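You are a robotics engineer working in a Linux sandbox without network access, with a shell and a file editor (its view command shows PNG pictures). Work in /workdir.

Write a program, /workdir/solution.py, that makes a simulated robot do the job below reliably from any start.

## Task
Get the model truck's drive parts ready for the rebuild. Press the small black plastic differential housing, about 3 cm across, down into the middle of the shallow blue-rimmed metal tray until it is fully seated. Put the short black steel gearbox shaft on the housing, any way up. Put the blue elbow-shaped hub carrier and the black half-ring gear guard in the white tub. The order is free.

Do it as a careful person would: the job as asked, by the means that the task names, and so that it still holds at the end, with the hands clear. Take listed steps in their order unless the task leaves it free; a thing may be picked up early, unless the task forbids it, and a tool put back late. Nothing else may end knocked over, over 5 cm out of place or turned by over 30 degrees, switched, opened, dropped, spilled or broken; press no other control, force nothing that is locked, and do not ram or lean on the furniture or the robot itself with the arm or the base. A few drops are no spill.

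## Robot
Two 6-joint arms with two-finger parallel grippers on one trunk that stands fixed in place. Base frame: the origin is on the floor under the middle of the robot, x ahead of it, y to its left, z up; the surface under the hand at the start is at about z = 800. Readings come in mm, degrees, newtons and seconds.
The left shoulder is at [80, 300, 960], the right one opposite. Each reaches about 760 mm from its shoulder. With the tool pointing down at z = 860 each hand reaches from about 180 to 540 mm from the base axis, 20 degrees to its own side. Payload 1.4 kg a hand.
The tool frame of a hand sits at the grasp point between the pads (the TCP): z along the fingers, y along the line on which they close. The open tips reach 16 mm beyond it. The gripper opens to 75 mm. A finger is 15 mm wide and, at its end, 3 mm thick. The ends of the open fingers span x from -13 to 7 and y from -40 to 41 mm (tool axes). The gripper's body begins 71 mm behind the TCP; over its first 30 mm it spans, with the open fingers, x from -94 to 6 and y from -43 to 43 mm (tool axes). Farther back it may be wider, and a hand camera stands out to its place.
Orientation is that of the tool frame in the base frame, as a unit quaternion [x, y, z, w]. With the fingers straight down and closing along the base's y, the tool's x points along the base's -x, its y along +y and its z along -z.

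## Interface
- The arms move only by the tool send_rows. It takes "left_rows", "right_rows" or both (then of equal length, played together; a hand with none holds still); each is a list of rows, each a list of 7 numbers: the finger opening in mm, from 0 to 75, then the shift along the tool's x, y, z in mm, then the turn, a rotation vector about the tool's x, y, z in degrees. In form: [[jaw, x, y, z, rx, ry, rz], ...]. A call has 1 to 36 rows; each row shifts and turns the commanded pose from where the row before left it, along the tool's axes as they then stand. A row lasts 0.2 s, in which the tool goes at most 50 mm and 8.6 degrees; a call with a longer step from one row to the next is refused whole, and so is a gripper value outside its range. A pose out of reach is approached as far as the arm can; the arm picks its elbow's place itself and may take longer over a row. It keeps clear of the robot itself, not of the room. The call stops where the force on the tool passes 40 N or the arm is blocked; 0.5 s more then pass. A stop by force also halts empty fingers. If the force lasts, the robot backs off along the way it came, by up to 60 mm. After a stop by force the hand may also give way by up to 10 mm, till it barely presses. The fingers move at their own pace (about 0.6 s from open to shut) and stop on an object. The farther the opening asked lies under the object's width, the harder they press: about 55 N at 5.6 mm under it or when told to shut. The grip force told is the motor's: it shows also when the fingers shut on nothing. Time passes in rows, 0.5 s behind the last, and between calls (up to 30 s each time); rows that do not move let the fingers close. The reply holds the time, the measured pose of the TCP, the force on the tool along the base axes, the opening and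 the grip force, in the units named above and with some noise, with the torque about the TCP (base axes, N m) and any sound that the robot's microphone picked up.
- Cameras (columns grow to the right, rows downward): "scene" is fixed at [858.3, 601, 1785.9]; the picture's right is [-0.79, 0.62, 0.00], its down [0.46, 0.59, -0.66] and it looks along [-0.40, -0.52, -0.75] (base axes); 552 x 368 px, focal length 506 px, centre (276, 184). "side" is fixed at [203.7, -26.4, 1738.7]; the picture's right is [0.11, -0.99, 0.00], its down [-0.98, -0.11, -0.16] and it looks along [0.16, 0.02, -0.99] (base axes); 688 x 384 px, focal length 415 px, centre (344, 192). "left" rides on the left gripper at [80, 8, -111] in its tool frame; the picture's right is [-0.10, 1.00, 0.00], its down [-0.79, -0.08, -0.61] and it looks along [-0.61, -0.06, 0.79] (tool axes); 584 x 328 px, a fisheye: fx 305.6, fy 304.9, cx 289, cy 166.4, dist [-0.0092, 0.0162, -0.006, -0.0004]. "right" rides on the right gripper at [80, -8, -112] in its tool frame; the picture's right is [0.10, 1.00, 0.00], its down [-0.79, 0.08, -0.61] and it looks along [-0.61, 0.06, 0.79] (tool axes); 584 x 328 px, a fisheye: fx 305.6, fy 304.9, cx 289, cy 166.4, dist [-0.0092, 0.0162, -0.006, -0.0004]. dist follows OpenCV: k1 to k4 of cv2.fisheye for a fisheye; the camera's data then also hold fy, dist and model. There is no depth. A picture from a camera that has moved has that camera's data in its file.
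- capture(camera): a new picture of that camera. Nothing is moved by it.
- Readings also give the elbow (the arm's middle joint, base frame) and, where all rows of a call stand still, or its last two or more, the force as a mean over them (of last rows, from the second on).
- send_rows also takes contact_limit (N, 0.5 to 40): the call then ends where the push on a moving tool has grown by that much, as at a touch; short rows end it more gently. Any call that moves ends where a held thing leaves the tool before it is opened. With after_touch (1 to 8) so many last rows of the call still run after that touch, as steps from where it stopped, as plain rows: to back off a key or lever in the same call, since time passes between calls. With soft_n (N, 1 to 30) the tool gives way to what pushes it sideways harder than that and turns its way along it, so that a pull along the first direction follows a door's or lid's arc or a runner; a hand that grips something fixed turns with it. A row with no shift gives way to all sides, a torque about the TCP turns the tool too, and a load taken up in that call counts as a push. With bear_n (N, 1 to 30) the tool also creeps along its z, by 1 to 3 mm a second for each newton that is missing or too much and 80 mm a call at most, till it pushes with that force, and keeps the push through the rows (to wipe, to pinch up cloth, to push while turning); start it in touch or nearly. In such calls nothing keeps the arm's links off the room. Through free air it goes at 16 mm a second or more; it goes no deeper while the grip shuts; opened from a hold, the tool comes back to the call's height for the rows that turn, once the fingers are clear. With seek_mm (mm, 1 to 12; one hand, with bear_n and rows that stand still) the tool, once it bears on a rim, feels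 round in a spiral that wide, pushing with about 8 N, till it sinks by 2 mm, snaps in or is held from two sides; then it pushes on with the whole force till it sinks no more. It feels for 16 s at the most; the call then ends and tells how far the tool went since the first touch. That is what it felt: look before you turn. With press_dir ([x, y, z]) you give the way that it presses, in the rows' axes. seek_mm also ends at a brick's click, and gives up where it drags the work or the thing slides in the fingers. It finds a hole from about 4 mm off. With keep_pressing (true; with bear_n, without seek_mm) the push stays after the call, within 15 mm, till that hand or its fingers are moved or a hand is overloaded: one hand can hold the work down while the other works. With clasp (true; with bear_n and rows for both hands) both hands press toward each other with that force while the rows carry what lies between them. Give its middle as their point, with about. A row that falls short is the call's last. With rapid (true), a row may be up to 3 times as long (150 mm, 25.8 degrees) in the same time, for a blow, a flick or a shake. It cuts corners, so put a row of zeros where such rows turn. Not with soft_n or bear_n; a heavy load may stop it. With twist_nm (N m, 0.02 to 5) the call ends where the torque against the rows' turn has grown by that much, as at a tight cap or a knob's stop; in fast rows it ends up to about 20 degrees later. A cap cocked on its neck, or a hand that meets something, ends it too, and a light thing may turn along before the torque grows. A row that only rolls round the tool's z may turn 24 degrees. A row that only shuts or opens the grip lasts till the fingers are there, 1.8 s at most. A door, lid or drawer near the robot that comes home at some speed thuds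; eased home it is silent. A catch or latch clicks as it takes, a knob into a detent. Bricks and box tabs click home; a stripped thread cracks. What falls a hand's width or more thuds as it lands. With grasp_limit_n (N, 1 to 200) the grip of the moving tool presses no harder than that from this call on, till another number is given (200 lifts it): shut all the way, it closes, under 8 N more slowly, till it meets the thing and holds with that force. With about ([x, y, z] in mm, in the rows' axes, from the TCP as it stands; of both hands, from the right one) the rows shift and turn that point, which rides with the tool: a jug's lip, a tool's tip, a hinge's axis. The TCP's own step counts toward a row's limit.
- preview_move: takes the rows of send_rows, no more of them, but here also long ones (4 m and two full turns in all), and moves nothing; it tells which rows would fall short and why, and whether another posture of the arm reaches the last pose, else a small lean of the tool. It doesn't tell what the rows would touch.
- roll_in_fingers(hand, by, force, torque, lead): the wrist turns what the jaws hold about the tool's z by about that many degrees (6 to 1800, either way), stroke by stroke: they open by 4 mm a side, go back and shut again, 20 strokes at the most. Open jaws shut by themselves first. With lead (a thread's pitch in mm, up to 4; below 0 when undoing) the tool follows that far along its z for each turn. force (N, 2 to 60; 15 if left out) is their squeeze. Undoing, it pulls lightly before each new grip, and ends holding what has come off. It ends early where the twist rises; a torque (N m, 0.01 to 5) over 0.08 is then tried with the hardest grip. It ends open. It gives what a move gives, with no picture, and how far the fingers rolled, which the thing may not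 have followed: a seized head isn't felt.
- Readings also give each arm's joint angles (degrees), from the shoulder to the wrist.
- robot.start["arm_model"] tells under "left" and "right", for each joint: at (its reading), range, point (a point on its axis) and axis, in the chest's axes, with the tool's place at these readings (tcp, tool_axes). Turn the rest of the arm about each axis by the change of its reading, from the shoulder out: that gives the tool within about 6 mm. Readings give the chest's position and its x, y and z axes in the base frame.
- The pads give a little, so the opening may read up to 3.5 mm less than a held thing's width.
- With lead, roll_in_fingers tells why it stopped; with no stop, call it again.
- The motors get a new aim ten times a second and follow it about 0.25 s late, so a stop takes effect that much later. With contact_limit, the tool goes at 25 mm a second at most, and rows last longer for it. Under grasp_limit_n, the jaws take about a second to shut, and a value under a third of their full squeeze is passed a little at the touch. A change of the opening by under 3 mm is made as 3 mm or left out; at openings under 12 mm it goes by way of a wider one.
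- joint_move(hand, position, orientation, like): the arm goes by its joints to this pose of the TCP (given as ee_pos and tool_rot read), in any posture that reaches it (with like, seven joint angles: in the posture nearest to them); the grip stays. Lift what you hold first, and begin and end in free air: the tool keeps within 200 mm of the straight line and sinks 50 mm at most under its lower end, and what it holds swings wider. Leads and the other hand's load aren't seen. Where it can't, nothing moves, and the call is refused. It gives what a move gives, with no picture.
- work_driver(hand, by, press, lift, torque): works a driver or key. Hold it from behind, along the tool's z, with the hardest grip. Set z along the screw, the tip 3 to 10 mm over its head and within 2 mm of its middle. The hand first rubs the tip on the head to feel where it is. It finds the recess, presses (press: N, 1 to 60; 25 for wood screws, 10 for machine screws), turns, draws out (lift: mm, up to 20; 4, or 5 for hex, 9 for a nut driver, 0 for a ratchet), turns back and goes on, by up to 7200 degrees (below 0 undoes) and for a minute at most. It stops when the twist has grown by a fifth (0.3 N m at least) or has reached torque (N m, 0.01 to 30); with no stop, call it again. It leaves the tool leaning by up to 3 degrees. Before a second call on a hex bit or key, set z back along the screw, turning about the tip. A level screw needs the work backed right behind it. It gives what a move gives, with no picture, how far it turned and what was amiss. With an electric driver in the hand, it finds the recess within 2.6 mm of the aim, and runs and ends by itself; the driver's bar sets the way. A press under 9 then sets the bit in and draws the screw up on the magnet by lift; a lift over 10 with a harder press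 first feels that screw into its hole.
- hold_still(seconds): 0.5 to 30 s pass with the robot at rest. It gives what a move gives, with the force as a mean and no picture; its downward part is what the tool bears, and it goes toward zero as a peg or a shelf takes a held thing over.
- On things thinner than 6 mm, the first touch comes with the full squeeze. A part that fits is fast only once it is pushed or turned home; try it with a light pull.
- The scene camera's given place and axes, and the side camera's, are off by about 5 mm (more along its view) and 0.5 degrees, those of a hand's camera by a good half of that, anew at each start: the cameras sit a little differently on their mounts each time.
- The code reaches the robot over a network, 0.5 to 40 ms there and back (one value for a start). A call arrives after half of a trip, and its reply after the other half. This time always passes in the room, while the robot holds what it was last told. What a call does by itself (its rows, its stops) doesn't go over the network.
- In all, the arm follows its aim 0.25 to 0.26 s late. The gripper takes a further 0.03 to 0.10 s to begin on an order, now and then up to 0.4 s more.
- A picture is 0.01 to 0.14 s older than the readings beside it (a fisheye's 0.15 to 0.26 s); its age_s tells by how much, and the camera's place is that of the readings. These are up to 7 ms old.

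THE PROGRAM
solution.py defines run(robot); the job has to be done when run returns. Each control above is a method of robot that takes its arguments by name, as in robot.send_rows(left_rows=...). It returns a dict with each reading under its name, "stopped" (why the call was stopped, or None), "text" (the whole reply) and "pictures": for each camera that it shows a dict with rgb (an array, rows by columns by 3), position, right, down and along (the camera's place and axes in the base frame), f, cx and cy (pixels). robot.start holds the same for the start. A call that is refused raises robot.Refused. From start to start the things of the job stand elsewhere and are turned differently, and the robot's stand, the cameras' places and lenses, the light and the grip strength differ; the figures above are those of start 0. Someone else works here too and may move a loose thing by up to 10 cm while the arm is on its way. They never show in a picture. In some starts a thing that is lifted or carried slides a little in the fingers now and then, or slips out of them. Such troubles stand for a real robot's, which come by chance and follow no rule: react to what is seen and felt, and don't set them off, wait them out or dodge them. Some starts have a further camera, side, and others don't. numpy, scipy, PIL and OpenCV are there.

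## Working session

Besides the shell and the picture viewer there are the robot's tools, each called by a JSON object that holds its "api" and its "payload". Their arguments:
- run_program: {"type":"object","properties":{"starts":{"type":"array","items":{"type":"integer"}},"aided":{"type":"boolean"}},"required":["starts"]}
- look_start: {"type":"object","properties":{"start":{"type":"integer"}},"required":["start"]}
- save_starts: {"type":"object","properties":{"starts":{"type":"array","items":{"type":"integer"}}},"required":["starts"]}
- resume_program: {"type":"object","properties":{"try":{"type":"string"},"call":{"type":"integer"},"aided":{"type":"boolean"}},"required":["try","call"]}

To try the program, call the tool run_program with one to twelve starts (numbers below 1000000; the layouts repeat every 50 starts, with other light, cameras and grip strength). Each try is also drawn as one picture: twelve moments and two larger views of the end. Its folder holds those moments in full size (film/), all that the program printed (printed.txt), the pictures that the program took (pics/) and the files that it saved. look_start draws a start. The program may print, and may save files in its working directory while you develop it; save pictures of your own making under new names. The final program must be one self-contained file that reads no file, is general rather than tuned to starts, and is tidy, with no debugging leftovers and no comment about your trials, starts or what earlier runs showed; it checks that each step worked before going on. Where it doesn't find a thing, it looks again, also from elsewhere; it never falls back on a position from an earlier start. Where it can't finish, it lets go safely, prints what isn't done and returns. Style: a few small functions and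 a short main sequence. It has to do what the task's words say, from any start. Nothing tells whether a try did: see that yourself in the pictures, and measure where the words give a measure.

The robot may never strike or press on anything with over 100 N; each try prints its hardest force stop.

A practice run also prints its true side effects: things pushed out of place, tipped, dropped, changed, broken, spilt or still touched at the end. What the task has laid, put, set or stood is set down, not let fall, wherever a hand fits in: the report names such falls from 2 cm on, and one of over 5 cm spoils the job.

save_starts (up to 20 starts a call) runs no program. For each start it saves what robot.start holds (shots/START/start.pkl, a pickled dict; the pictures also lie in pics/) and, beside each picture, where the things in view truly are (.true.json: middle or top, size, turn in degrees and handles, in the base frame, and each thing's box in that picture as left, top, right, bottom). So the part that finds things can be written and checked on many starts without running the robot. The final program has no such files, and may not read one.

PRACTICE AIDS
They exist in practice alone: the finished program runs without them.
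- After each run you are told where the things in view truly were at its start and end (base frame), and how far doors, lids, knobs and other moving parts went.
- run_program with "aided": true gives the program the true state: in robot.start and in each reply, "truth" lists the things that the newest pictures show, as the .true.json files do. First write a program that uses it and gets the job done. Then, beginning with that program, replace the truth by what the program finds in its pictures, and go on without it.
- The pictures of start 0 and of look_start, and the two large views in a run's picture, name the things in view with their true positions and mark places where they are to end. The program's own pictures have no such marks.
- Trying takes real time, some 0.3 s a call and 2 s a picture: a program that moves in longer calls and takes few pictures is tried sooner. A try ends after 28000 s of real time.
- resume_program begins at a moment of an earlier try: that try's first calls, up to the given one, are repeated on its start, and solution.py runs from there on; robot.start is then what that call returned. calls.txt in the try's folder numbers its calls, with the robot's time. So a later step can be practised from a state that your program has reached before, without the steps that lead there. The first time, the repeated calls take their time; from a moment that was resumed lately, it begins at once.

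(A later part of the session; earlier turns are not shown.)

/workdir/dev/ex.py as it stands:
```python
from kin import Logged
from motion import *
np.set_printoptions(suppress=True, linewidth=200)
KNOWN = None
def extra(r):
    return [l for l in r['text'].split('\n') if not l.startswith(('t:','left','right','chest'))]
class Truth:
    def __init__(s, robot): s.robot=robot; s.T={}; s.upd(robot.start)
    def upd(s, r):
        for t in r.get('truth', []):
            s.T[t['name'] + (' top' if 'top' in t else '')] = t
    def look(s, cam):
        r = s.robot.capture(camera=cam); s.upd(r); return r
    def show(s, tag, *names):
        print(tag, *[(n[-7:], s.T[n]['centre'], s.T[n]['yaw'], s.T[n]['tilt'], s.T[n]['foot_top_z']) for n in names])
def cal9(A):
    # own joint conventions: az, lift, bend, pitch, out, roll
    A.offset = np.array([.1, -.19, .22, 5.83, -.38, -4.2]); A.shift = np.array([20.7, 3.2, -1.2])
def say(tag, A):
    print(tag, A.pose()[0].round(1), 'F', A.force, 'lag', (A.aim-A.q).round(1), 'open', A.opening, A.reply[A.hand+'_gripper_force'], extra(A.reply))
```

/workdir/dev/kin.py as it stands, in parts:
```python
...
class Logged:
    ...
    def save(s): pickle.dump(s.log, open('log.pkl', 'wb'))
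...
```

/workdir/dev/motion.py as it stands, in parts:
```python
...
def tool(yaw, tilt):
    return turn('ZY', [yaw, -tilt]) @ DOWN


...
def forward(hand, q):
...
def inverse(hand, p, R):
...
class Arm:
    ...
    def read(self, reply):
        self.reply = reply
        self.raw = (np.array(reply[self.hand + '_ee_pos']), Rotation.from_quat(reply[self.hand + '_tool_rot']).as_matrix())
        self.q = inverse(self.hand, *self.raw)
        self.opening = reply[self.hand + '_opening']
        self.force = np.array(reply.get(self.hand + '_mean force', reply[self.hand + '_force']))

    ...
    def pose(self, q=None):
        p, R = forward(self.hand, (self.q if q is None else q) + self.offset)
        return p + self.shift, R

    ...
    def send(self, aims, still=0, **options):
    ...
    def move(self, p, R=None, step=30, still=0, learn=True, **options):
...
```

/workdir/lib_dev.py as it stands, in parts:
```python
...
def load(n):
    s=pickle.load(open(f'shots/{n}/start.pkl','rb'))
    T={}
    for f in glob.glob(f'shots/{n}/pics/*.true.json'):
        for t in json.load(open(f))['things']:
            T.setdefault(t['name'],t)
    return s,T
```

{"api": "run_program", "payload": {"starts": [9], "aided": true}}

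```text
start 9: the program ran to its end; ended at 71 s after 67 calls; force stops 1, the hardest at 40 N; side effects: tray blue was pushed out of place; tray blue is still touched; diff housing is still touched; picture: runs/008_start9/film.png
truly, at the start (base frame, mm): differential housing middle [409.0, 58.0, 806.0], turned 49.0 degrees; blue parts tray top [624.0, 33.0, 802.0], turned 58.0 degrees; gearbox shaft middle [421.0, -85.0, 805.0], turned -177.0 degrees; blue hub carrier middle [286.0, -82.0, 808.0], turned -21.0 degrees; screw tub middle [521.0, -105.0, 834.0], turned -91.0 degrees; gear guard middle [517.0, 50.0, 810.0], turned -84.0 degrees; 8 mm socket screw middle [565.0, 324.0, 804.0], turned -90.0 degrees; swollen battery pack middle [575.0, -300.0, 815.0], turned -85.0 degrees; front right wheel hub middle [567.0, 409.0, 854.0], turned to 0.0 degrees (shut 0.0, open 360.0); wire offcut middle [580.0, 265.0, 804.0], turned -90.0 degrees; outer pack socket middle [626.0, 308.0, 806.0], turned -16.0 degrees; wire offcut middle [620.0, 246.0, 804.0], turned -90.0 degrees; black battery lead middle [643.0, 386.0, 852.0]; red battery lead middle [649.0, 384.0, 853.0]; slanted shim middle [675.0, 360.0, 804.0], turned -108.0 degrees; wide wedge shim middle [681.0, 343.0, 804.0], turned -90.0 degrees
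truly, at the end (base frame, mm): differential housing middle [712.0, -10.0, 824.0], turned 16.0 degrees; blue parts tray top [706.0, -3.0, 802.0], turned 62.0 degrees; gearbox shaft middle [421.0, -85.0, 805.0], turned -177.0 degrees; blue hub carrier middle [286.0, -82.0, 808.0], turned -21.0 degrees; screw tub middle [521.0, -105.0, 834.0], turned -91.0 degrees; gear guard middle [517.0, 50.0, 810.0], turned -84.0 degrees; blue parts tray middle [703.0, -4.0, 806.0], turned 82.0 degrees; nut driver middle [742.0, 18.0, 815.0], turned 94.0 degrees; battery pack middle [766.0, 80.0, 812.0], turned -88.0 degrees; battery pack middle [800.0, -80.0, 812.0], turned -86.0 degrees; battery pack middle [820.0, 80.0, 812.0], turned -92.0 degrees; hex key middle [685.0, -160.0, 802.0], turned -80.0 degrees; clip-on transmitter battery middle [780.0, -179.0, 838.0], turned -90.0 degrees; throttle trigger middle [780.0, -176.0, 900.0], slid to -0.0 (shut 0.0, open 12.0); charger start key middle [908.0, 32.0, 849.0], slid to -0.0 (shut 0.0, open 2.0); steering wheel middle [741.0, -175.0, 952.0], turned to -0.0 degrees (shut -35.0, open 35.0)
truly, parts that move: front right wheel hub turns from 0 (shut) to 360 (open) degrees: 0 at the start, 0 to 0 on the way, 0 at the end; steering wheel turns from -35 (shut) to 35 (open) degrees: -0 at the start, -0 to -0 on the way, -0 at the end; throttle trigger slides from 0 (shut) to 12 (open) mm: -0 at the start, -0 to -0 on the way, -0 at the end; charger start key slides from 0 (shut) to 2 (open) mm: -0 at the start, -0 to -0 on the way, -0 at the end
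es: [[1.0, 0.0, 0.0001], [0.0, 1.0, 0.0], [-0.0001, 0.0, 1.0]]
pressed ('housing', [631.0, 28.0, 811.0], 16.0, 16, [799.0, 822.0])
bear 15 [655.3  20.3 815.9] F [-8.35  3.94  9.74] lag [-0.1  2.7  2.  11.9  0.1 -0.1] open 11.9 29.2 []
t: 64.9
left_ee_pos: [654.1, 10.9, 837.0]
left_tool_rot: [0.221, 0.862, -0.081, 0.448]
left_force: [-8.5, 3.8, 10.1]
left_mean force: [-8.35, 3.94, 9.74]
left_ft_torque: [0.05, 0.18, -0.01]
left_opening: 11.9
left_gripper_force: 29.2
left_joint angles: [26.5, 61.0, 0.0, 60.1, 4.8, 91.4, -3.1]
left_elbow: [284.0, 187.9, 1088.0]
right_ee_pos: [326.6, -379.7, 948.1]
right_tool_rot: [-0.002, 1.0, 0.0, -0.003]
right_force: [1.7, 0.1, -0.1]
right_mean force: [1.23, 0.04, -0.21]
right_ft_torque: [-0.01, 0.0, -0.03]
right_opening: 74.9
right_gripper_force: 0.0
right_joint angles: [-14.3, 11.3, 0.0, 99.5, 69.6, 90.1, -14.6]
right_elbow: [129.1, -318.0, 1219.1]
left joints allow a turn about the tool's z of: [110.0, -120.0]
chest position: [-0.3, -0.3, 960.1]
chest axes: [[1.0, 0.0, 0.0003], [0.0, 1.0, 0.0], [-0.0003, 0.0, 1.0]]
pressed ('housing', [663.0, 14.0, 811.0], 16.0, 18, [799.0, 823.0])
bear 30 [691.4   3.4 805.3] F [-9.71  4.25 16.45] lag [-0.3 10.7 10.6 18.7  0.7 -0.3] open 12.6 33.1 []
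t: 68.0
left_ee_pos: [688.2, -5.0, 828.9]
left_tool_rot: [0.215, 0.832, -0.095, 0.503]
left_force: [-5.7, 2.4, 23.9]
left_mean force: [-9.71, 4.25, 16.45]
left_ft_torque: [1.06, 2.26, 0.13]
left_opening: 12.6
left_gripper_force: 33.1
left_joint angles: [26.4, 69.1, 0.0, 51.2, -1.8, 91.1, -3.2]
left_elbow: [299.0, 181.9, 1054.0]
right_ee_pos: [326.6, -379.7, 948.1]
right_tool_rot: [-0.002, 1.0, 0.0, -0.003]
right_force: [1.7, 0.0, -0.1]
right_mean force: [1.4, 0.08, -0.07]
right_ft_torque: [-0.03, -0.03, -0.03]
right_opening: 74.9
right_gripper_force: 0.0
right_joint angles: [-14.3, 11.3, 0.0, 99.5, 69.6, 90.1, -14.6]
right_elbow: [129.1, -318.0, 1219.1]
left joints allow a turn about the tool's z of: [110.0, -120.0]
chest position: [-0.4, -0.3, 960.1]
chest axes: [[1.0, 0.0, 0.0005], [0.0, 1.0, 0.0], [-0.0005, 0.0, 1.0]]
pressed ('housing', [700.0, -5.0, 810.0], 18.0, 8, [801.0, 818.0])
pull [732.5 -15.4 875.7] F [-30.86  14.48  17.78] lag [0. 0. 0. 0. 0. 0.] open 12.2 29.6 ['stops so far: 1, the hardest at 40 N', 'stopped in row 10 (left hand): the force on the tool passed its limit at 40 N (the readings are from after the stop); the commanded pose is now the measured one']
pulled ('housing', [713.0, -10.0, 825.0], 16.0, 22, [812.0, 839.0])
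```

```bash
cd /workdir; grep -v "^left\|^right\|^chest\|^t:" runs/008_start9/printed.txt | cut -c1-230; cat > dev/mont.py <<'E'
import sys,pickle,numpy as np,cv2
from PIL import Image
L=pickle.load(open(sys.argv[1]+'/log.pkl','rb'))
ims=[list(r['pictures'].values())[0]['rgb'] for n,k,r in L if n=='capture']
print(len(ims))
idx=eval(sys.argv[2]); x0,x1,y0,y1=eval(sys.argv[3]) if len(sys.argv)>3 else (0,584,0,328); z=float(sys.argv[4]) if len(sys.argv)>4 else 1; nc=int(sys.argv[5]) if len(sys.argv)>5 else 3
out=[]
for i in idx:
    im=cv2.resize((255*(ims[i][y0:y1,x0:x1]/255)**.65).astype('u1'),None,fx=z,fy=z,interpolation=cv2.INTER_CUBIC); cv2.putText(im,str(i),(2,14),0,.5,(255,0,0)); out.append(im)
while len(out)%nc: out.append(out[0]*0)
Image.fromarray(np.vstack([np.hstack(out[i:i+nc]) for i in range(0,len(out),nc)])).save('v/a.png')
E
python3 dev/mont.py runs/008_start9 "range(2,11)" "(180,400,40,220)" 2
```

```text
settle [[-0.4, -0.8, -0.0], [-1.8, 1.7, -2.3], [1.0, -0.4, 0.8], [1.4, 0.4, -0.9], [0.4, -0.3, -0.9]] [[-0.16, -0.64, -0.56, -0.28, -0.23, -0.52], [0.15, 0.61, 0.03, 0.67, 0.28, 0.27]]
hover ('housing', [409.0, 58.0, 806.0], 49.0, 0, [800.0, 813.0])
settle [[0.2, -1.2, 0.7], [1.4, -0.7, 1.0], [-1.7, 0.2, -0.3], [-1.3, 0.3, -0.2], [0.1, 0.7, -1.1]] [[-0.01, -0.64, -0.33, -0.14, -0.13, 0.01], [-0.0, 0.66, 0.17, -0.21, 0.2, 0.26]]
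hover ('housing', [409.0, 58.0, 806.0], 49.0, 0, [800.0, 813.0])
settle [[0.2, -0.6, -1.2], [0.4, 0.1, -0.6], [1.1, -1.1, 1.3], [-0.9, -0.1, -1.3], [-2.0, 0.5, -0.0]] [[0.01, -0.36, -0.23, -0.14, -0.13, 0.04], [0.07, 0.64, -0.06, -0.06, 0.23, 0.26]]
hover ('housing', [409.0, 58.0, 806.0], 49.0, 0, [800.0, 813.0])
settle [[0.9, -1.1, 2.2], [0.9, -0.5, 0.4], [1.6, 1.6, 0.5], [0.3, 0.6, -0.3], [-1.1, -0.9, 0.5]] [[0.02, -0.6, -0.42, 0.12, -0.19, -0.28], [0.07, 0.56, 0.06, -0.05, 0.02, 0.26]]
down 806 [409.7  57.5 806.5] [405.1  57.1 820.7] F [-0.06 -0.39  2.44] lag [-0.1 -0.6  0.2  0.1  0.3 -0.2] open 36.0 0.1 []
down 803 [408.1  59.  802.6] [403.4  58.7 816.7] F [-0.45 -0.53  2.4 ] lag [-0.1 -0.8 -0.2  0.2  0.3  0. ] open 36.0 0.0 []
down 801 [407.8  58.4 802.5] [403.1  58.1 816.6] F [-3.71  3.5   2.67] lag [ 0.  -1.  -0.5 -0.3  0.3 -0.4] open 36.0 0.1 []
down 799 [407.5  58.3 802.3] [402.9  57.9 816.4] F [-1.38  1.12  4.34] lag [ 0.1 -1.2  0.1 -0.7  0.  -0.3] open 36.0 0.1 []
down 797 [407.6  58.3 802.1] [402.9  58.  816.2] F [-2.54  1.77  5.8 ] lag [ 0.3 -1.5  0.2 -1.1 -0.2 -0.2] open 36.0 0.3 []
down 794 [408.   58.8 801.7] [403.3  58.4 815.9] F [-3.35  1.46  6.94] lag [ 0.2 -1.9  0.4 -1.6 -0.3  0.2] open 36.0 0.5 []
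settle [[-0.2, -0.9, 0.1], [-0.0, -0.4, -0.0]] [[0.02, -0.6, -0.42, 0.12, -0.59, -0.37], [0.18, 0.59, 0.06, 0.56, 0.02, 0.26]]
before ('housing', [409.0, 58.0, 806.0], 49.0, 0, [800.0, 813.0])
grip [402.9  57.1 821.1] F [ 0.97 -0.97 -0.3 ] lag [ 0.3 -0.2  0.   0.4 -0.6  0.1] open 12.2 30.1 []
gripped ('housing', [411.0, 57.0, 808.0], 44.0, 17, [797.0, 820.0])
settle [[-1.9, 2.0, 1.1], [-1.6, 0.3, 1.0], [0.4, -0.3, -1.4], [0.5, -0.0, -1.0], [0.2, -0.2, -1.0]] [[0.09, -0.6, -0.62, -0.25, -0.59, -0.11], [0.14, 0.6, 0.36, 0.02, 0.16, 0.56]]
lifted [403.1  56.8 870.1] F [ 1.74 -2.16 -0.44] lag [ 0.2  0.6  0.4 -0.3  0.1  0.6] open 12.2 29.2 []
lifted ('housing', [411.0, 57.0, 857.0], 45.0, 16, [845.0, 869.0])
held [ 1.80063346 -0.43333365 15.18917021]
settle [[2.1, 0.6, 1.0], [0.1, 1.2, -0.6], [-2.7, 2.0, -7.6], [1.0, -0.7, 2.1], [-0.3, 0.8, -1.6]] [[-0.13, -0.87, -0.95, -0.02, -0.14, -0.36], [0.09, 0.81, -0.56, 0.4, 0.42, 0.0]]
over ('housing', [622.0, 32.0, 836.0], 16.0, 16, [824.0, 847.0])
settle [[1.0, -1.1, 4.6], [0.1, -0.6, -1.6], [0.4, -0.4, -0.8], [0.4, -0.4, -0.7], [0.4, -0.4, -0.4]] [[-0.13, -0.91, -0.95, -0.1, -0.12, -0.39], [0.11, 1.33, 0.42, 0.4, 0.3, -0.01]]
low ('housing', [623.0, 32.0, 813.0], 16.0, 16, [801.0, 825.0])
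down 7 [616.9  35.5 822.3] F [ 2.25 -1.01  2.35] lag [ 0.1 -0.9  0.4  0.   0.1  0.1] open 12.2 29.5 []
down 4 [618.3  35.7 822. ] F [ 3.75 -1.56  3.27] lag [ 0.1 -1.2  0.3  0.3  0.3  0.1] open 12.2 29.6 []
down 1 [619.9  35.1 821.5] F [ 1.77 -0.8   3.67] lag [ 0.1 -1.3  0.4  0.5  0.1  0.2] open 12.2 29.3 []
down ('housing', [626.0, 31.0, 810.0], 16.0, 16, [799.0, 822.0])
bear 5 [625.1  33.5 820.1] F [-4.    1.98  5.58] lag [ 0.1 -1.  -0.1  2.8  0.2  0.1] open 12.2 29.6 []
pressed ('housing', [631.0, 28.0, 811.0], 16.0, 16, [799.0, 822.0])
bear 15 [655.3  20.3 815.9] F [-8.35  3.94  9.74] lag [-0.1  2.7  2.  11.9  0.1 -0.1] open 11.9 29.2 []
pressed ('housing', [663.0, 14.0, 811.0], 16.0, 18, [799.0, 823.0])
bear 30 [691.4   3.4 805.3] F [-9.71  4.25 16.45] lag [-0.3 10.7 10.6 18.7  0.7 -0.3] open 12.6 33.1 []
pressed ('housing', [700.0, -5.0, 810.0], 18.0, 8, [801.0, 818.0])
pull [732.5 -15.4 875.7] F [-30.86  14.48  17.78] lag [0. 0. 0. 0. 0. 0.] open 12.2 29.6 ['stops so far: 1, the hardest at 40 N', 'stopped in row 10 (left hand): the force on the tool passed its limit at 40 N (the readings are fro
pulled ('housing', [713.0, -10.0, 825.0], 16.0, 22, [812.0, 839.0])
14
```

View /workdir/v/a.png

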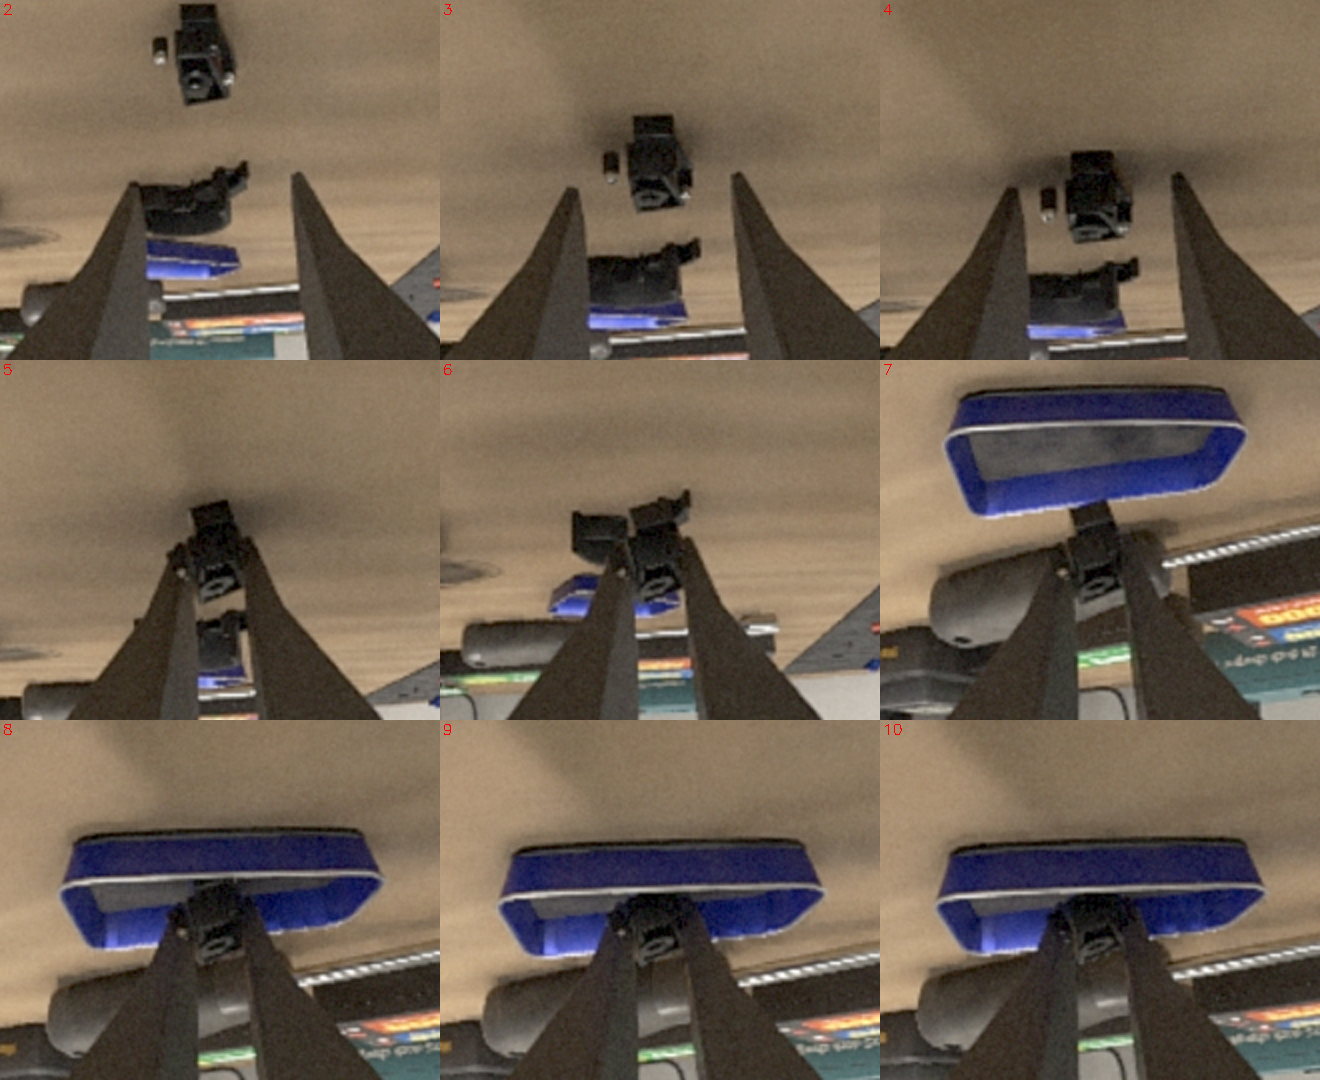

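```bash
cd /workdir
cat > dev/joints.py <<'E'
import sys; sys.path.insert(0,'dev')
import pickle; from ex import *; from kin import pose
def series(path,h):
    L=pickle.load(open(path+'/log.pkl','rb')); p,R=pose(L[0][2],h); D=[(inverse(h,p,R),inverse(h,p,R),0,0,np.zeros(6))]
    for n,k,r in L:
        if n!='send_rows' or h+'_rows' not in k: continue
        for row in k[h+'_rows']: p=p+R@row[1:4]; R=R@Rotation.from_rotvec(row[4:],degrees=True).as_matrix()
        q=inverse(h,*pose(r,h)); J=[]
        for j in range(6):
            p1,R1=forward(h,q); p2,R2=forward(h,q+np.eye(6)[j]*.01); J.append(np.r_[(p2-p1)/1000,Rotation.from_matrix(R2@R1.T).as_rotvec()]/np.radians(.01))
        D.append((inverse(h,p,R),q,len(k[h+'_rows']),r['t'],np.array(J)@np.r_[r[h+'_force'],r[h+'_ft_torque']]))
        if r['stopped']: p,R=pose(r,h)
    return [np.array(x) for x in zip(*D)]
if __name__=='__main__':
    aim,q,n,t,tau=series(sys.argv[1],sys.argv[2])
    for i in eval(sys.argv[3]):
        print(i,n[i],'daim',(aim[i]-aim[i-1]).round(2),'dq',(q[i]-q[i-1]).round(2),'lag',(aim[i]-q[i]).round(2),'tau',tau[i].round(1))
E
python3 dev/joints.py runs/008_start9 left "list(range(1,16))+list(range(20,27))+list(range(45,51))"
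```

```text
1 10 daim [-45.08   7.23  21.72 -47.17  28.48 -37.95] dq [-44.88   7.87  21.3  -46.84  27.96 -37.75] lag [-0.2  -0.64  0.41 -0.34  0.53 -0.21] tau [ 0.2  0.7 -0.5 -0.1  0.1  0.1]
2 2 daim [-0.    0.    0.    0.8   0.28  0.6 ] dq [-0.07 -0.21  0.12  0.38  0.42  0.12] lag [-0.14 -0.43  0.29  0.09  0.38  0.27] tau [ 0.3  0.9 -0.6 -0.1  0.2  0. ]
3 2 daim [ 0.4   1.2  -0.9  -0.74 -0.78  0.  ] dq [ 0.12  0.16 -0.32 -0.37 -0.16  0.17] lag [ 0.15  0.61 -0.29 -0.28 -0.23  0.1 ] tau [ 0.1 -0.5 -0.5 -0.5 -0.1 -0.1]
4 2 daim [ 0.    0.    0.86  0.    0.   -0.51] dq [ 0.18  0.03  0.55 -0.79 -0.14 -0.04] lag [-0.03  0.59  0.03  0.51 -0.09 -0.37] tau [-0.6  0.1 -0.9 -0.6 -0.2 -0.1]
5 2 daim [-0.4   0.   -0.7   0.42  0.63 -0.16] dq [-0.28 -0.07 -0.12  0.26  0.26 -0.  ] lag [-0.16  0.66 -0.56  0.67  0.28 -0.52] tau [-0.2 -0.6  0.  -0.2 -0.2 -0.1]
6 2 daim [ 0.    0.   -0.27  0.59 -0.62 -0.15] dq [-0.02  0.02 -0.49  0.74 -0.16 -0.37] lag [-0.14  0.64 -0.33  0.52 -0.18 -0.3 ] tau [ 0.1 -0.8 -0.3 -0.4 -0.1 -0.1]
7 2 daim [ 0.35  0.    0.58 -0.95  0.    0.79] dq [ 0.16  0.01  0.01 -0.26 -0.07  0.46] lag [ 0.04  0.63  0.24 -0.17 -0.11  0.03] tau [-0.1 -0.1 -0.4 -0.3 -0.1 -0.1]
8 2 daim [-0.31  0.    0.22  0.8   0.52 -0.57] dq [-0.26 -0.05 -0.01  0.85  0.21 -0.55] lag [-0.01  0.68  0.47 -0.21  0.2   0.01] tau [ 0.2 -0.7  0.1 -0.2 -0.1 -0. ]
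9 2 daim [ 0.2   0.01  0.23 -0.69 -0.46  0.34] dq [ 0.09  0.03  0.04 -0.12 -0.14  0.08] lag [ 0.1   0.66  0.66 -0.78 -0.13  0.26] tau [-0.1 -0.1 -0.4 -0.4 -0.1 -0.1]
10 2 daim [ 0.06 -0.    0.19 -0.62  0.    0.23] dq [ 0.17  0.14  0.68 -1.26 -0.01  0.23] lag [-0.    0.52  0.17 -0.14 -0.11  0.26] tau [-0.7 -0.1 -1.9 -1.4 -0.4 -0.3]
11 2 daim [-0.11 -1.26 -0.99  0.57  0.37 -0.  ] dq [-0.12 -0.31 -0.48  0.4   0.03 -0.05] lag [ 0.01 -0.43 -0.34  0.03  0.23  0.31] tau [0.7 0.  0.9 0.7 0.3 0.1]
12 2 daim [ 0.    1.3  -0.    0.24  0.    0.  ] dq [-0.03  0.08  0.    0.1   0.28  0.05] lag [ 0.04  0.79 -0.35  0.17 -0.05  0.26] tau [ 0.3 -0.5  0.2 -0.   0.   0. ]
13 2 daim [ 0.    0.14 -0.    0.14 -0.32  0.  ] dq [-0.    0.21 -0.09 -0.14 -0.16  0.19] lag [ 0.04  0.72 -0.26  0.45 -0.21  0.08] tau [-0.4 -0.1 -0.5 -0.4 -0.2 -0.1]
14 2 daim [-0.   -1.22  0.5   0.28 -0.08 -0.26] dq [-0.09 -0.14  0.3   0.07  0.01 -0.22] lag [ 0.13 -0.36 -0.06  0.66 -0.3   0.04] tau [ 0.2  0.5 -0.5 -0.2  0.1  0. ]
15 2 daim [ 0.    1.14 -0.51  0.21 -0.09 -0.  ] dq [ 0.06  0.14 -0.34  0.93 -0.26 -0.01] lag [ 0.07  0.64 -0.23 -0.06 -0.13  0.06] tau [-0.1 -0.7 -0.1 -0.3 -0.2 -0. ]
20 1 daim [ 0.13  1.35  0.    0.06 -0.49 -0.12] dq [ 0.08  0.19 -0.2   0.5  -0.91  0.01] lag [ 0.07  0.56 -0.22 -0.05 -0.19 -0.28] tau [-0.2 -0.9 -0.6 -0.6 -0.3 -0.1]
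21 4 daim [ 0.   -2.06  0.94 -1.56  0.63 -0.13] dq [ 0.19 -0.89  0.5  -1.66  0.1  -0.2 ] lag [-0.12 -0.61  0.23  0.05  0.35 -0.2 ] tau [ 0.   0.8 -0.7 -0.2  0.1 -0. ]
22 3 daim [-0.01 -0.42  0.22 -0.64 -0.    0.54] dq [-0.04 -0.27  0.66 -0.75  0.03  0.29] lag [-0.09 -0.77 -0.21  0.16  0.32  0.04] tau [-0.2  0.3  0.1  0.1 -0.1  0. ]
23 3 daim [-0.   -0.28 -0.34 -0.43 -0.   -0.54] dq [-0.1  -0.05 -0.06  0.05  0.06 -0.09] lag [ 0.01 -1.   -0.49 -0.32  0.26 -0.4 ] tau [0.  0.4 0.4 0.3 0.1 0.1]
24 3 daim [ 0.   -0.29  0.62 -0.43  0.    0.  ] dq [-0.13 -0.06  0.03 -0.06  0.22 -0.06] lag [ 0.13 -1.23  0.11 -0.69  0.04 -0.34] tau [-0.1  2.  -1.  -0.1  0.3  0.1]
25 4 daim [ 0.05 -0.29  0.14 -0.43  0.   -0.  ] dq [-0.07 -0.06 -0.01 -0.02  0.22 -0.14] lag [ 0.26 -1.45  0.25 -1.09 -0.18 -0.2 ] tau [-0.3  1.8 -0.7  0.1  0.2  0.1]
26 5 daim [ 0.   -0.44  0.2  -0.64 -0.21  0.54] dq [ 0.1  -0.03  0.06 -0.13 -0.06  0.09] lag [ 0.16 -1.86  0.39 -1.61 -0.34  0.24] tau [-0.1  2.2 -0.5  0.3  0.3  0.2]
45 3 daim [ 0.    0.18  0.17  0.   -0.    0.  ] dq [ 0.    0.02 -0.03  0.05  0.    0.  ] lag [ 0.11  1.33  0.42 -0.17 -0.12 -0.01] tau [-0.1 -0.3 -0.8 -0.8 -0.   0. ]
46 4 daim [-0.   -2.45  0.68 -0.79  0.   -0.  ] dq [-0.03 -0.21  0.67 -0.97 -0.2  -0.08] lag [ 0.13 -0.91  0.43  0.    0.08  0.06] tau [-0.3  2.  -1.7 -0.8 -0.1  0. ]
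47 3 daim [ 0.   -0.23  0.27 -0.5   0.45 -0.01] dq [ 0.01  0.06  0.4  -0.79  0.26 -0.09] lag [ 0.13 -1.19  0.31  0.3   0.27  0.14] tau [ 0.4  2.2 -2.  -0.9  0.   0.1]
48 4 daim [ 0.   -0.23  0.26 -0.49 -0.    0.  ] dq [-0.01 -0.09  0.17 -0.72  0.13 -0.04] lag [ 0.14 -1.34  0.4   0.53  0.15  0.18] tau [ 0.4  2.  -1.5 -0.6  0.1  0.1]
49 13 daim [0. 0. 0. 0. 0. 0.] dq [ 0.07 -0.3   0.5  -2.31 -0.01  0.13] lag [ 0.06 -1.04 -0.1   2.84  0.16  0.05] tau [-0.1  2.1 -0.2  0.6 -0.   0. ]
50 13 daim [0. 0. 0. 0. 0. 0.] dq [ 0.13 -3.75 -2.1  -9.05  0.03  0.14] lag [-0.07  2.71  2.   11.89  0.12 -0.09] tau [-0.2  5.1 -1.6  0.1 -0.  -0. ]
```

```bash
cd /workdir; cat > solution.py <<'E'
import sys; sys.path.insert(0,'/workdir/dev')
from ex import *
def run(robot):
    robot = Logged(robot); W = Truth(robot)
    try: main(robot, W)
    finally: robot.save()
def main(robot, W):
    A = Arm(robot,'left'); cal9(A)
    A.move([560,120,900], tool(-20,30))
    for i in range(5):
        print('hold', (A.aim-A.q).round(2), A.force); A.read(robot.hold_still(seconds=1))
    for j in (0,1,2,3,4):
        for d in (.4,.4,.4,.4,2,-.4,-.4,-.4,-.4,-2):
            q0=A.q.copy(); A.send([A.aim+np.eye(6)[j]*d]); o=[A.q[j]-q0[j]]
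            for s in (.5,.5,2):
                A.read(robot.hold_still(seconds=s)); o.append(A.q[j]-q0[j])
            print(j,d,np.round(o,2),'lag',(A.aim-A.q).round(2))
E
```

```text
(no output)
```

{"api": "run_program", "payload": {"starts": [9], "aided": true}}

```text
start 9: the program ran to its end; ended at 278 s after 206 calls; force stops 0; side effects: none; picture: runs/009_start9/film.png
truly, at the start (base frame, mm): differential housing middle [409.0, 58.0, 806.0], turned 49.0 degrees; blue parts tray top [624.0, 33.0, 802.0], turned 58.0 degrees; gearbox shaft middle [421.0, -85.0, 805.0], turned -177.0 degrees; blue hub carrier middle [286.0, -82.0, 808.0], turned -21.0 degrees; screw tub middle [521.0, -105.0, 834.0], turned -91.0 degrees; gear guard middle [517.0, 50.0, 810.0], turned -84.0 degrees; 8 mm socket screw middle [565.0, 324.0, 804.0], turned -90.0 degrees; swollen battery pack middle [575.0, -300.0, 815.0], turned -85.0 degrees; front right wheel hub middle [567.0, 409.0, 854.0], turned to 0.0 degrees (shut 0.0, open 360.0); wire offcut middle [580.0, 265.0, 804.0], turned -90.0 degrees; outer pack socket middle [626.0, 308.0, 806.0], turned -16.0 degrees; wire offcut middle [620.0, 246.0, 804.0], turned -90.0 degrees; black battery lead middle [643.0, 386.0, 852.0]; red battery lead middle [649.0, 384.0, 853.0]; slanted shim middle [675.0, 360.0, 804.0], turned -108.0 degrees; wide wedge shim middle [681.0, 343.0, 804.0], turned -90.0 degrees
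truly, at the end (base frame, mm): differential housing middle [409.0, 58.0, 806.0], turned 49.0 degrees; blue parts tray top [624.0, 33.0, 802.0], turned 58.0 degrees; gearbox shaft middle [421.0, -85.0, 805.0], turned -177.0 degrees; blue hub carrier middle [286.0, -82.0, 808.0], turned -21.0 degrees; screw tub middle [521.0, -105.0, 834.0], turned -91.0 degrees; gear guard middle [517.0, 50.0, 810.0], turned -84.0 degrees; blue parts tray middle [620.0, 33.0, 806.0], turned 78.0 degrees; wire offcut middle [620.0, 246.0, 804.0], turned -90.0 degrees; wire offcut middle [580.0, 265.0, 804.0], turned -90.0 degrees; nut driver middle [700.0, 30.0, 815.0], turned 86.0 degrees; swollen battery pack middle [575.0, -300.0, 815.0], turned -85.0 degrees; outer pack socket middle [626.0, 308.0, 806.0], turned -16.0 degrees; battery pack middle [765.0, 80.0, 812.0], turned -89.0 degrees; 8 mm socket screw middle [565.0, 324.0, 804.0], turned -90.0 degrees; heat-shrink sleeve middle [754.0, 246.0, 805.0], turned -86.0 degrees; wide wedge shim middle [681.0, 343.0, 804.0], turned -90.0 degrees
truly, parts that move: front right wheel hub turns from 0 (shut) to 360 (open) degrees: 0 at the start, 0 to 0 on the way, 0 at the end
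-0.04 -0.02] lag [ 0.05  0.64  0.23 -0.   -0.25  0.14]
1 -0.4 [-0.06 -0.06 -0.08 -0.09] lag [ 0.04  0.33  0.33 -0.38 -0.31  0.14]
1 -0.4 [0.   0.08 0.08 0.05] lag [ 0.03 -0.11  0.29 -0.27 -0.21  0.16]
1 -0.4 [-0.04 -0.06 -0.06 -0.09] lag [ 0.   -0.43  0.39 -0.38 -0.18  0.15]
1 -2 [-2.11 -2.1  -2.1  -2.13] lag [-0.09 -0.3   0.4  -0.25 -0.08  0.14]
2 0.4 [0.38 0.39 0.39 0.41] lag [-0.09 -0.16  0.4   0.18  0.01 -0.07]
2 0.4 [0.14 0.2  0.22 0.3 ] lag [-0.13 -0.21  0.49  0.08  0.07 -0.06]
2 0.4 [1.11 1.07 1.02 0.97] lag [ 0.04 -0.02 -0.08 -0.11 -0.15  0.01]
2 0.4 [0.5  0.67 0.67 0.65] lag [ 0.01 -0.09 -0.33  0.23 -0.11  0.02]
2 2 [1.98 2.02 2.02 2.02] lag [ 0.04 -0.02 -0.35  0.38  0.06  0.01]
2 -0.4 [-0.48 -0.42 -0.42 -0.42] lag [-0.04 -0.09 -0.33  0.16  0.05  0.01]
2 -0.4 [-0.23 -0.21 -0.23 -0.23] lag [-0.   -0.08 -0.51  0.05  0.01  0.04]
2 -0.4 [-0.11 -0.14 -0.2  -0.28] lag [ 0.01 -0.06 -0.63  0.05  0.12 -0.06]
2 -0.4 [-0.61 -0.66 -0.68 -0.74] lag [ 0.06 -0.12 -0.28 -0.17 -0.02  0.04]
2 -2 [-1.53 -1.73 -1.8  -1.81] lag [-0.01 -0.15 -0.47 -0.18 -0.05  0.06]
3 0.4 [ 0.08 -0.12 -0.1  -0.04] lag [ 0.05 -0.28 -0.65  0.26 -0.01 -0.11]
3 0.4 [0.02 0.02 0.03 0.03] lag [ 0.04 -0.25 -0.59  0.63 -0.04 -0.02]
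3 0.4 [0.43 0.45 0.45 0.47] lag [-0.03 -0.18 -0.4   0.55  0.01  0.07]
3 0.4 [0.9  0.75 0.75 0.75] lag [ 0.05 -0.24 -0.31  0.2   0.   -0.05]
3 2 [1.69 1.67 1.63 1.63] lag [ 0.04 -0.23 -0.26  0.57  0.08  0.1 ]
3 -0.4 [0.32 0.2  0.22 0.25] lag [ 0.06 -0.29 -0.04 -0.08  0.11 -0.02]
3 -0.4 [ 0.29  0.05  0.03 -0.01] lag [ 0.06 -0.27  0.44 -0.47  0.02  0.05]
3 -0.4 [-0.14 -0.13 -0.13 -0.15] lag [ 0.03 -0.2   0.47 -0.72  0.01  0.02]
3 -0.4 [-1.28 -1.34 -1.34 -1.34] lag [-0.05 -0.28 -0.21  0.22  0.05  0.01]
3 -2 [-0.83 -1.   -0.98 -1.2 ] lag [-0.04 -0.18  0.   -0.58 -0.04  0.02]
4 0.4 [ 0.11 -0.01 -0.02  0.14] lag [ 0.04 -0.24 -0.08 -0.47  0.22 -0.06]
4 0.4 [0.28 0.09 0.22 0.22] lag [-0.01 -0.11  0.14 -0.59  0.4  -0.07]
4 0.4 [0.44 0.61 0.48 0.49] lag [ 0.02 -0.18  0.34 -0.32  0.32  0.  ]
4 0.4 [0.34 0.35 0.35 0.35] lag [-0.01 -0.1   0.38 -0.33  0.37 -0.01]
4 2 [1.64 2.17 2.17 2.17] lag [-0.   -0.13  0.39 -0.32  0.2  -0.11]
4 -0.4 [0.05 0.04 0.04 0.03] lag [ 0.05 -0.18  0.09 -0.08 -0.23 -0.07]
4 -0.4 [-0.71 -0.56 -0.56 -0.55] lag [ 0.12 -0.17  0.15 -0.14 -0.08  0.04]
4 -0.4 [0. 0. 0. 0.] lag [ 0.12 -0.19  0.08 -0.08 -0.48  0.04]
4 -0.4 [-0.81 -0.81 -0.81 -0.82] lag [ 0.01 -0.07  0.26 -0.28 -0.06 -0.03]
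4 -2 [-1.77 -1.77 -1.77 -1.77] lag [ 0.07 -0.11  0.14  0.05 -0.3  -0.01]
```

```bash
cd /workdir; head -42 $(ls -d runs/* | tail -1)/printed.txt
```

```text
hold [-0.25 -0.68 -0.48 -0.24 -0.29  0.43] [-9.1  3.  -1.8]
hold [-0.14 -0.68 -0.41  0.05 -0.22  0.31] [-0.55  0.75  0.55]
hold [-0.13 -0.67 -0.42  0.06 -0.22  0.31] [-0.34  0.5   0.76]
hold [-0.13 -0.6  -0.25 -0.14 -0.21  0.32] [-0.43  0.56  0.49]
hold [-0.12 -0.59 -0.26 -0.13 -0.21  0.33] [-0.88  0.75  0.49]
0 0.4 [0.22 0.22 0.22 0.22] lag [ 0.06 -0.65 -0.5   0.15 -0.2   0.11]
0 0.4 [0.19 0.19 0.21 0.22] lag [ 0.24 -0.68 -0.52  0.39 -0.1  -0.11]
0 0.4 [0.56 0.56 0.57 0.58] lag [ 0.05 -0.69 -0.55  0.4  -0.04 -0.05]
0 0.4 [0.31 0.31 0.31 0.32] lag [ 0.13 -0.76 -0.72  0.49  0.04  0.03]
0 2 [1.96 1.93 1.94 1.95] lag [ 0.18 -0.68 -0.48  0.   -0.    0.06]
0 -0.4 [-0.32 -0.32 -0.33 -0.33] lag [ 0.11 -0.68 -0.49  0.38 -0.06  0.11]
0 -0.4 [-0.08 -0.07 -0.08 -0.09] lag [-0.2  -0.38  0.04 -0.08  0.09  0.02]
0 -0.4 [-0.45 -0.45 -0.46 -0.47] lag [-0.12 -0.27  0.21  0.14  0.01  0.06]
0 -0.4 [-0.43 -0.43 -0.44 -0.46] lag [-0.07 -0.21  0.31 -0.27 -0.12  0.14]
0 -2 [-2.05 -2.08 -2.08 -2.07] lag [ 0.01 -0.07 -0.06  0.23 -0.1   0.23]
1 0.4 [-0.04 -0.04 -0.04 -0.04] lag [ 0.02  0.37  0.05  0.01 -0.06  0.16]
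1 0.4 [0.06 0.15 0.15 0.14] lag [ 0.    0.63 -0.14  0.44  0.01  0.14]
1 0.4 [0.03 0.03 0.12 0.12] lag [ 0.03  0.91 -0.09  0.26 -0.01  0.17]
1 0.4 [0.41 0.4  0.41 0.41] lag [ 0.04  0.9   0.04  0.08 -0.06  0.13]
1 2 [1.81 1.79 1.79 1.88] lag [ 0.08  1.02  0.21 -0.26 -0.21  0.1 ]
1 -0.4 [-0.07 -0.06 -0.04 -0.02] lag [ 0.05  0.64  0.23 -0.   -0.25  0.14]
1 -0.4 [-0.06 -0.06 -0.08 -0.09] lag [ 0.04  0.33  0.33 -0.38 -0.31  0.14]
1 -0.4 [0.   0.08 0.08 0.05] lag [ 0.03 -0.11  0.29 -0.27 -0.21  0.16]
1 -0.4 [-0.04 -0.06 -0.06 -0.09] lag [ 0.   -0.43  0.39 -0.38 -0.18  0.15]
1 -2 [-2.11 -2.1  -2.1  -2.13] lag [-0.09 -0.3   0.4  -0.25 -0.08  0.14]
2 0.4 [0.38 0.39 0.39 0.41] lag [-0.09 -0.16  0.4   0.18  0.01 -0.07]
2 0.4 [0.14 0.2  0.22 0.3 ] lag [-0.13 -0.21  0.49  0.08  0.07 -0.06]
2 0.4 [1.11 1.07 1.02 0.97] lag [ 0.04 -0.02 -0.08 -0.11 -0.15  0.01]
2 0.4 [0.5  0.67 0.67 0.65] lag [ 0.01 -0.09 -0.33  0.23 -0.11  0.02]
2 2 [1.98 2.02 2.02 2.02] lag [ 0.04 -0.02 -0.35  0.38  0.06  0.01]
2 -0.4 [-0.48 -0.42 -0.42 -0.42] lag [-0.04 -0.09 -0.33  0.16  0.05  0.01]
2 -0.4 [-0.23 -0.21 -0.23 -0.23] lag [-0.   -0.08 -0.51  0.05  0.01  0.04]
2 -0.4 [-0.11 -0.14 -0.2  -0.28] lag [ 0.01 -0.06 -0.63  0.05  0.12 -0.06]
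2 -0.4 [-0.61 -0.66 -0.68 -0.74] lag [ 0.06 -0.12 -0.28 -0.17 -0.02  0.04]
2 -2 [-1.53 -1.73 -1.8  -1.81] lag [-0.01 -0.15 -0.47 -0.18 -0.05  0.06]
3 0.4 [ 0.08 -0.12 -0.1  -0.04] lag [ 0.05 -0.28 -0.65  0.26 -0.01 -0.11]
3 0.4 [0.02 0.02 0.03 0.03] lag [ 0.04 -0.25 -0.59  0.63 -0.04 -0.02]
3 0.4 [0.43 0.45 0.45 0.47] lag [-0.03 -0.18 -0.4   0.55  0.01  0.07]
3 0.4 [0.9  0.75 0.75 0.75] lag [ 0.05 -0.24 -0.31  0.2   0.   -0.05]
3 2 [1.69 1.67 1.63 1.63] lag [ 0.04 -0.23 -0.26  0.57  0.08  0.1 ]
3 -0.4 [0.32 0.2  0.22 0.25] lag [ 0.06 -0.29 -0.04 -0.08  0.11 -0.02]
3 -0.4 [ 0.29  0.05  0.03 -0.01] lag [ 0.06 -0.27  0.44 -0.47  0.02  0.05]
```

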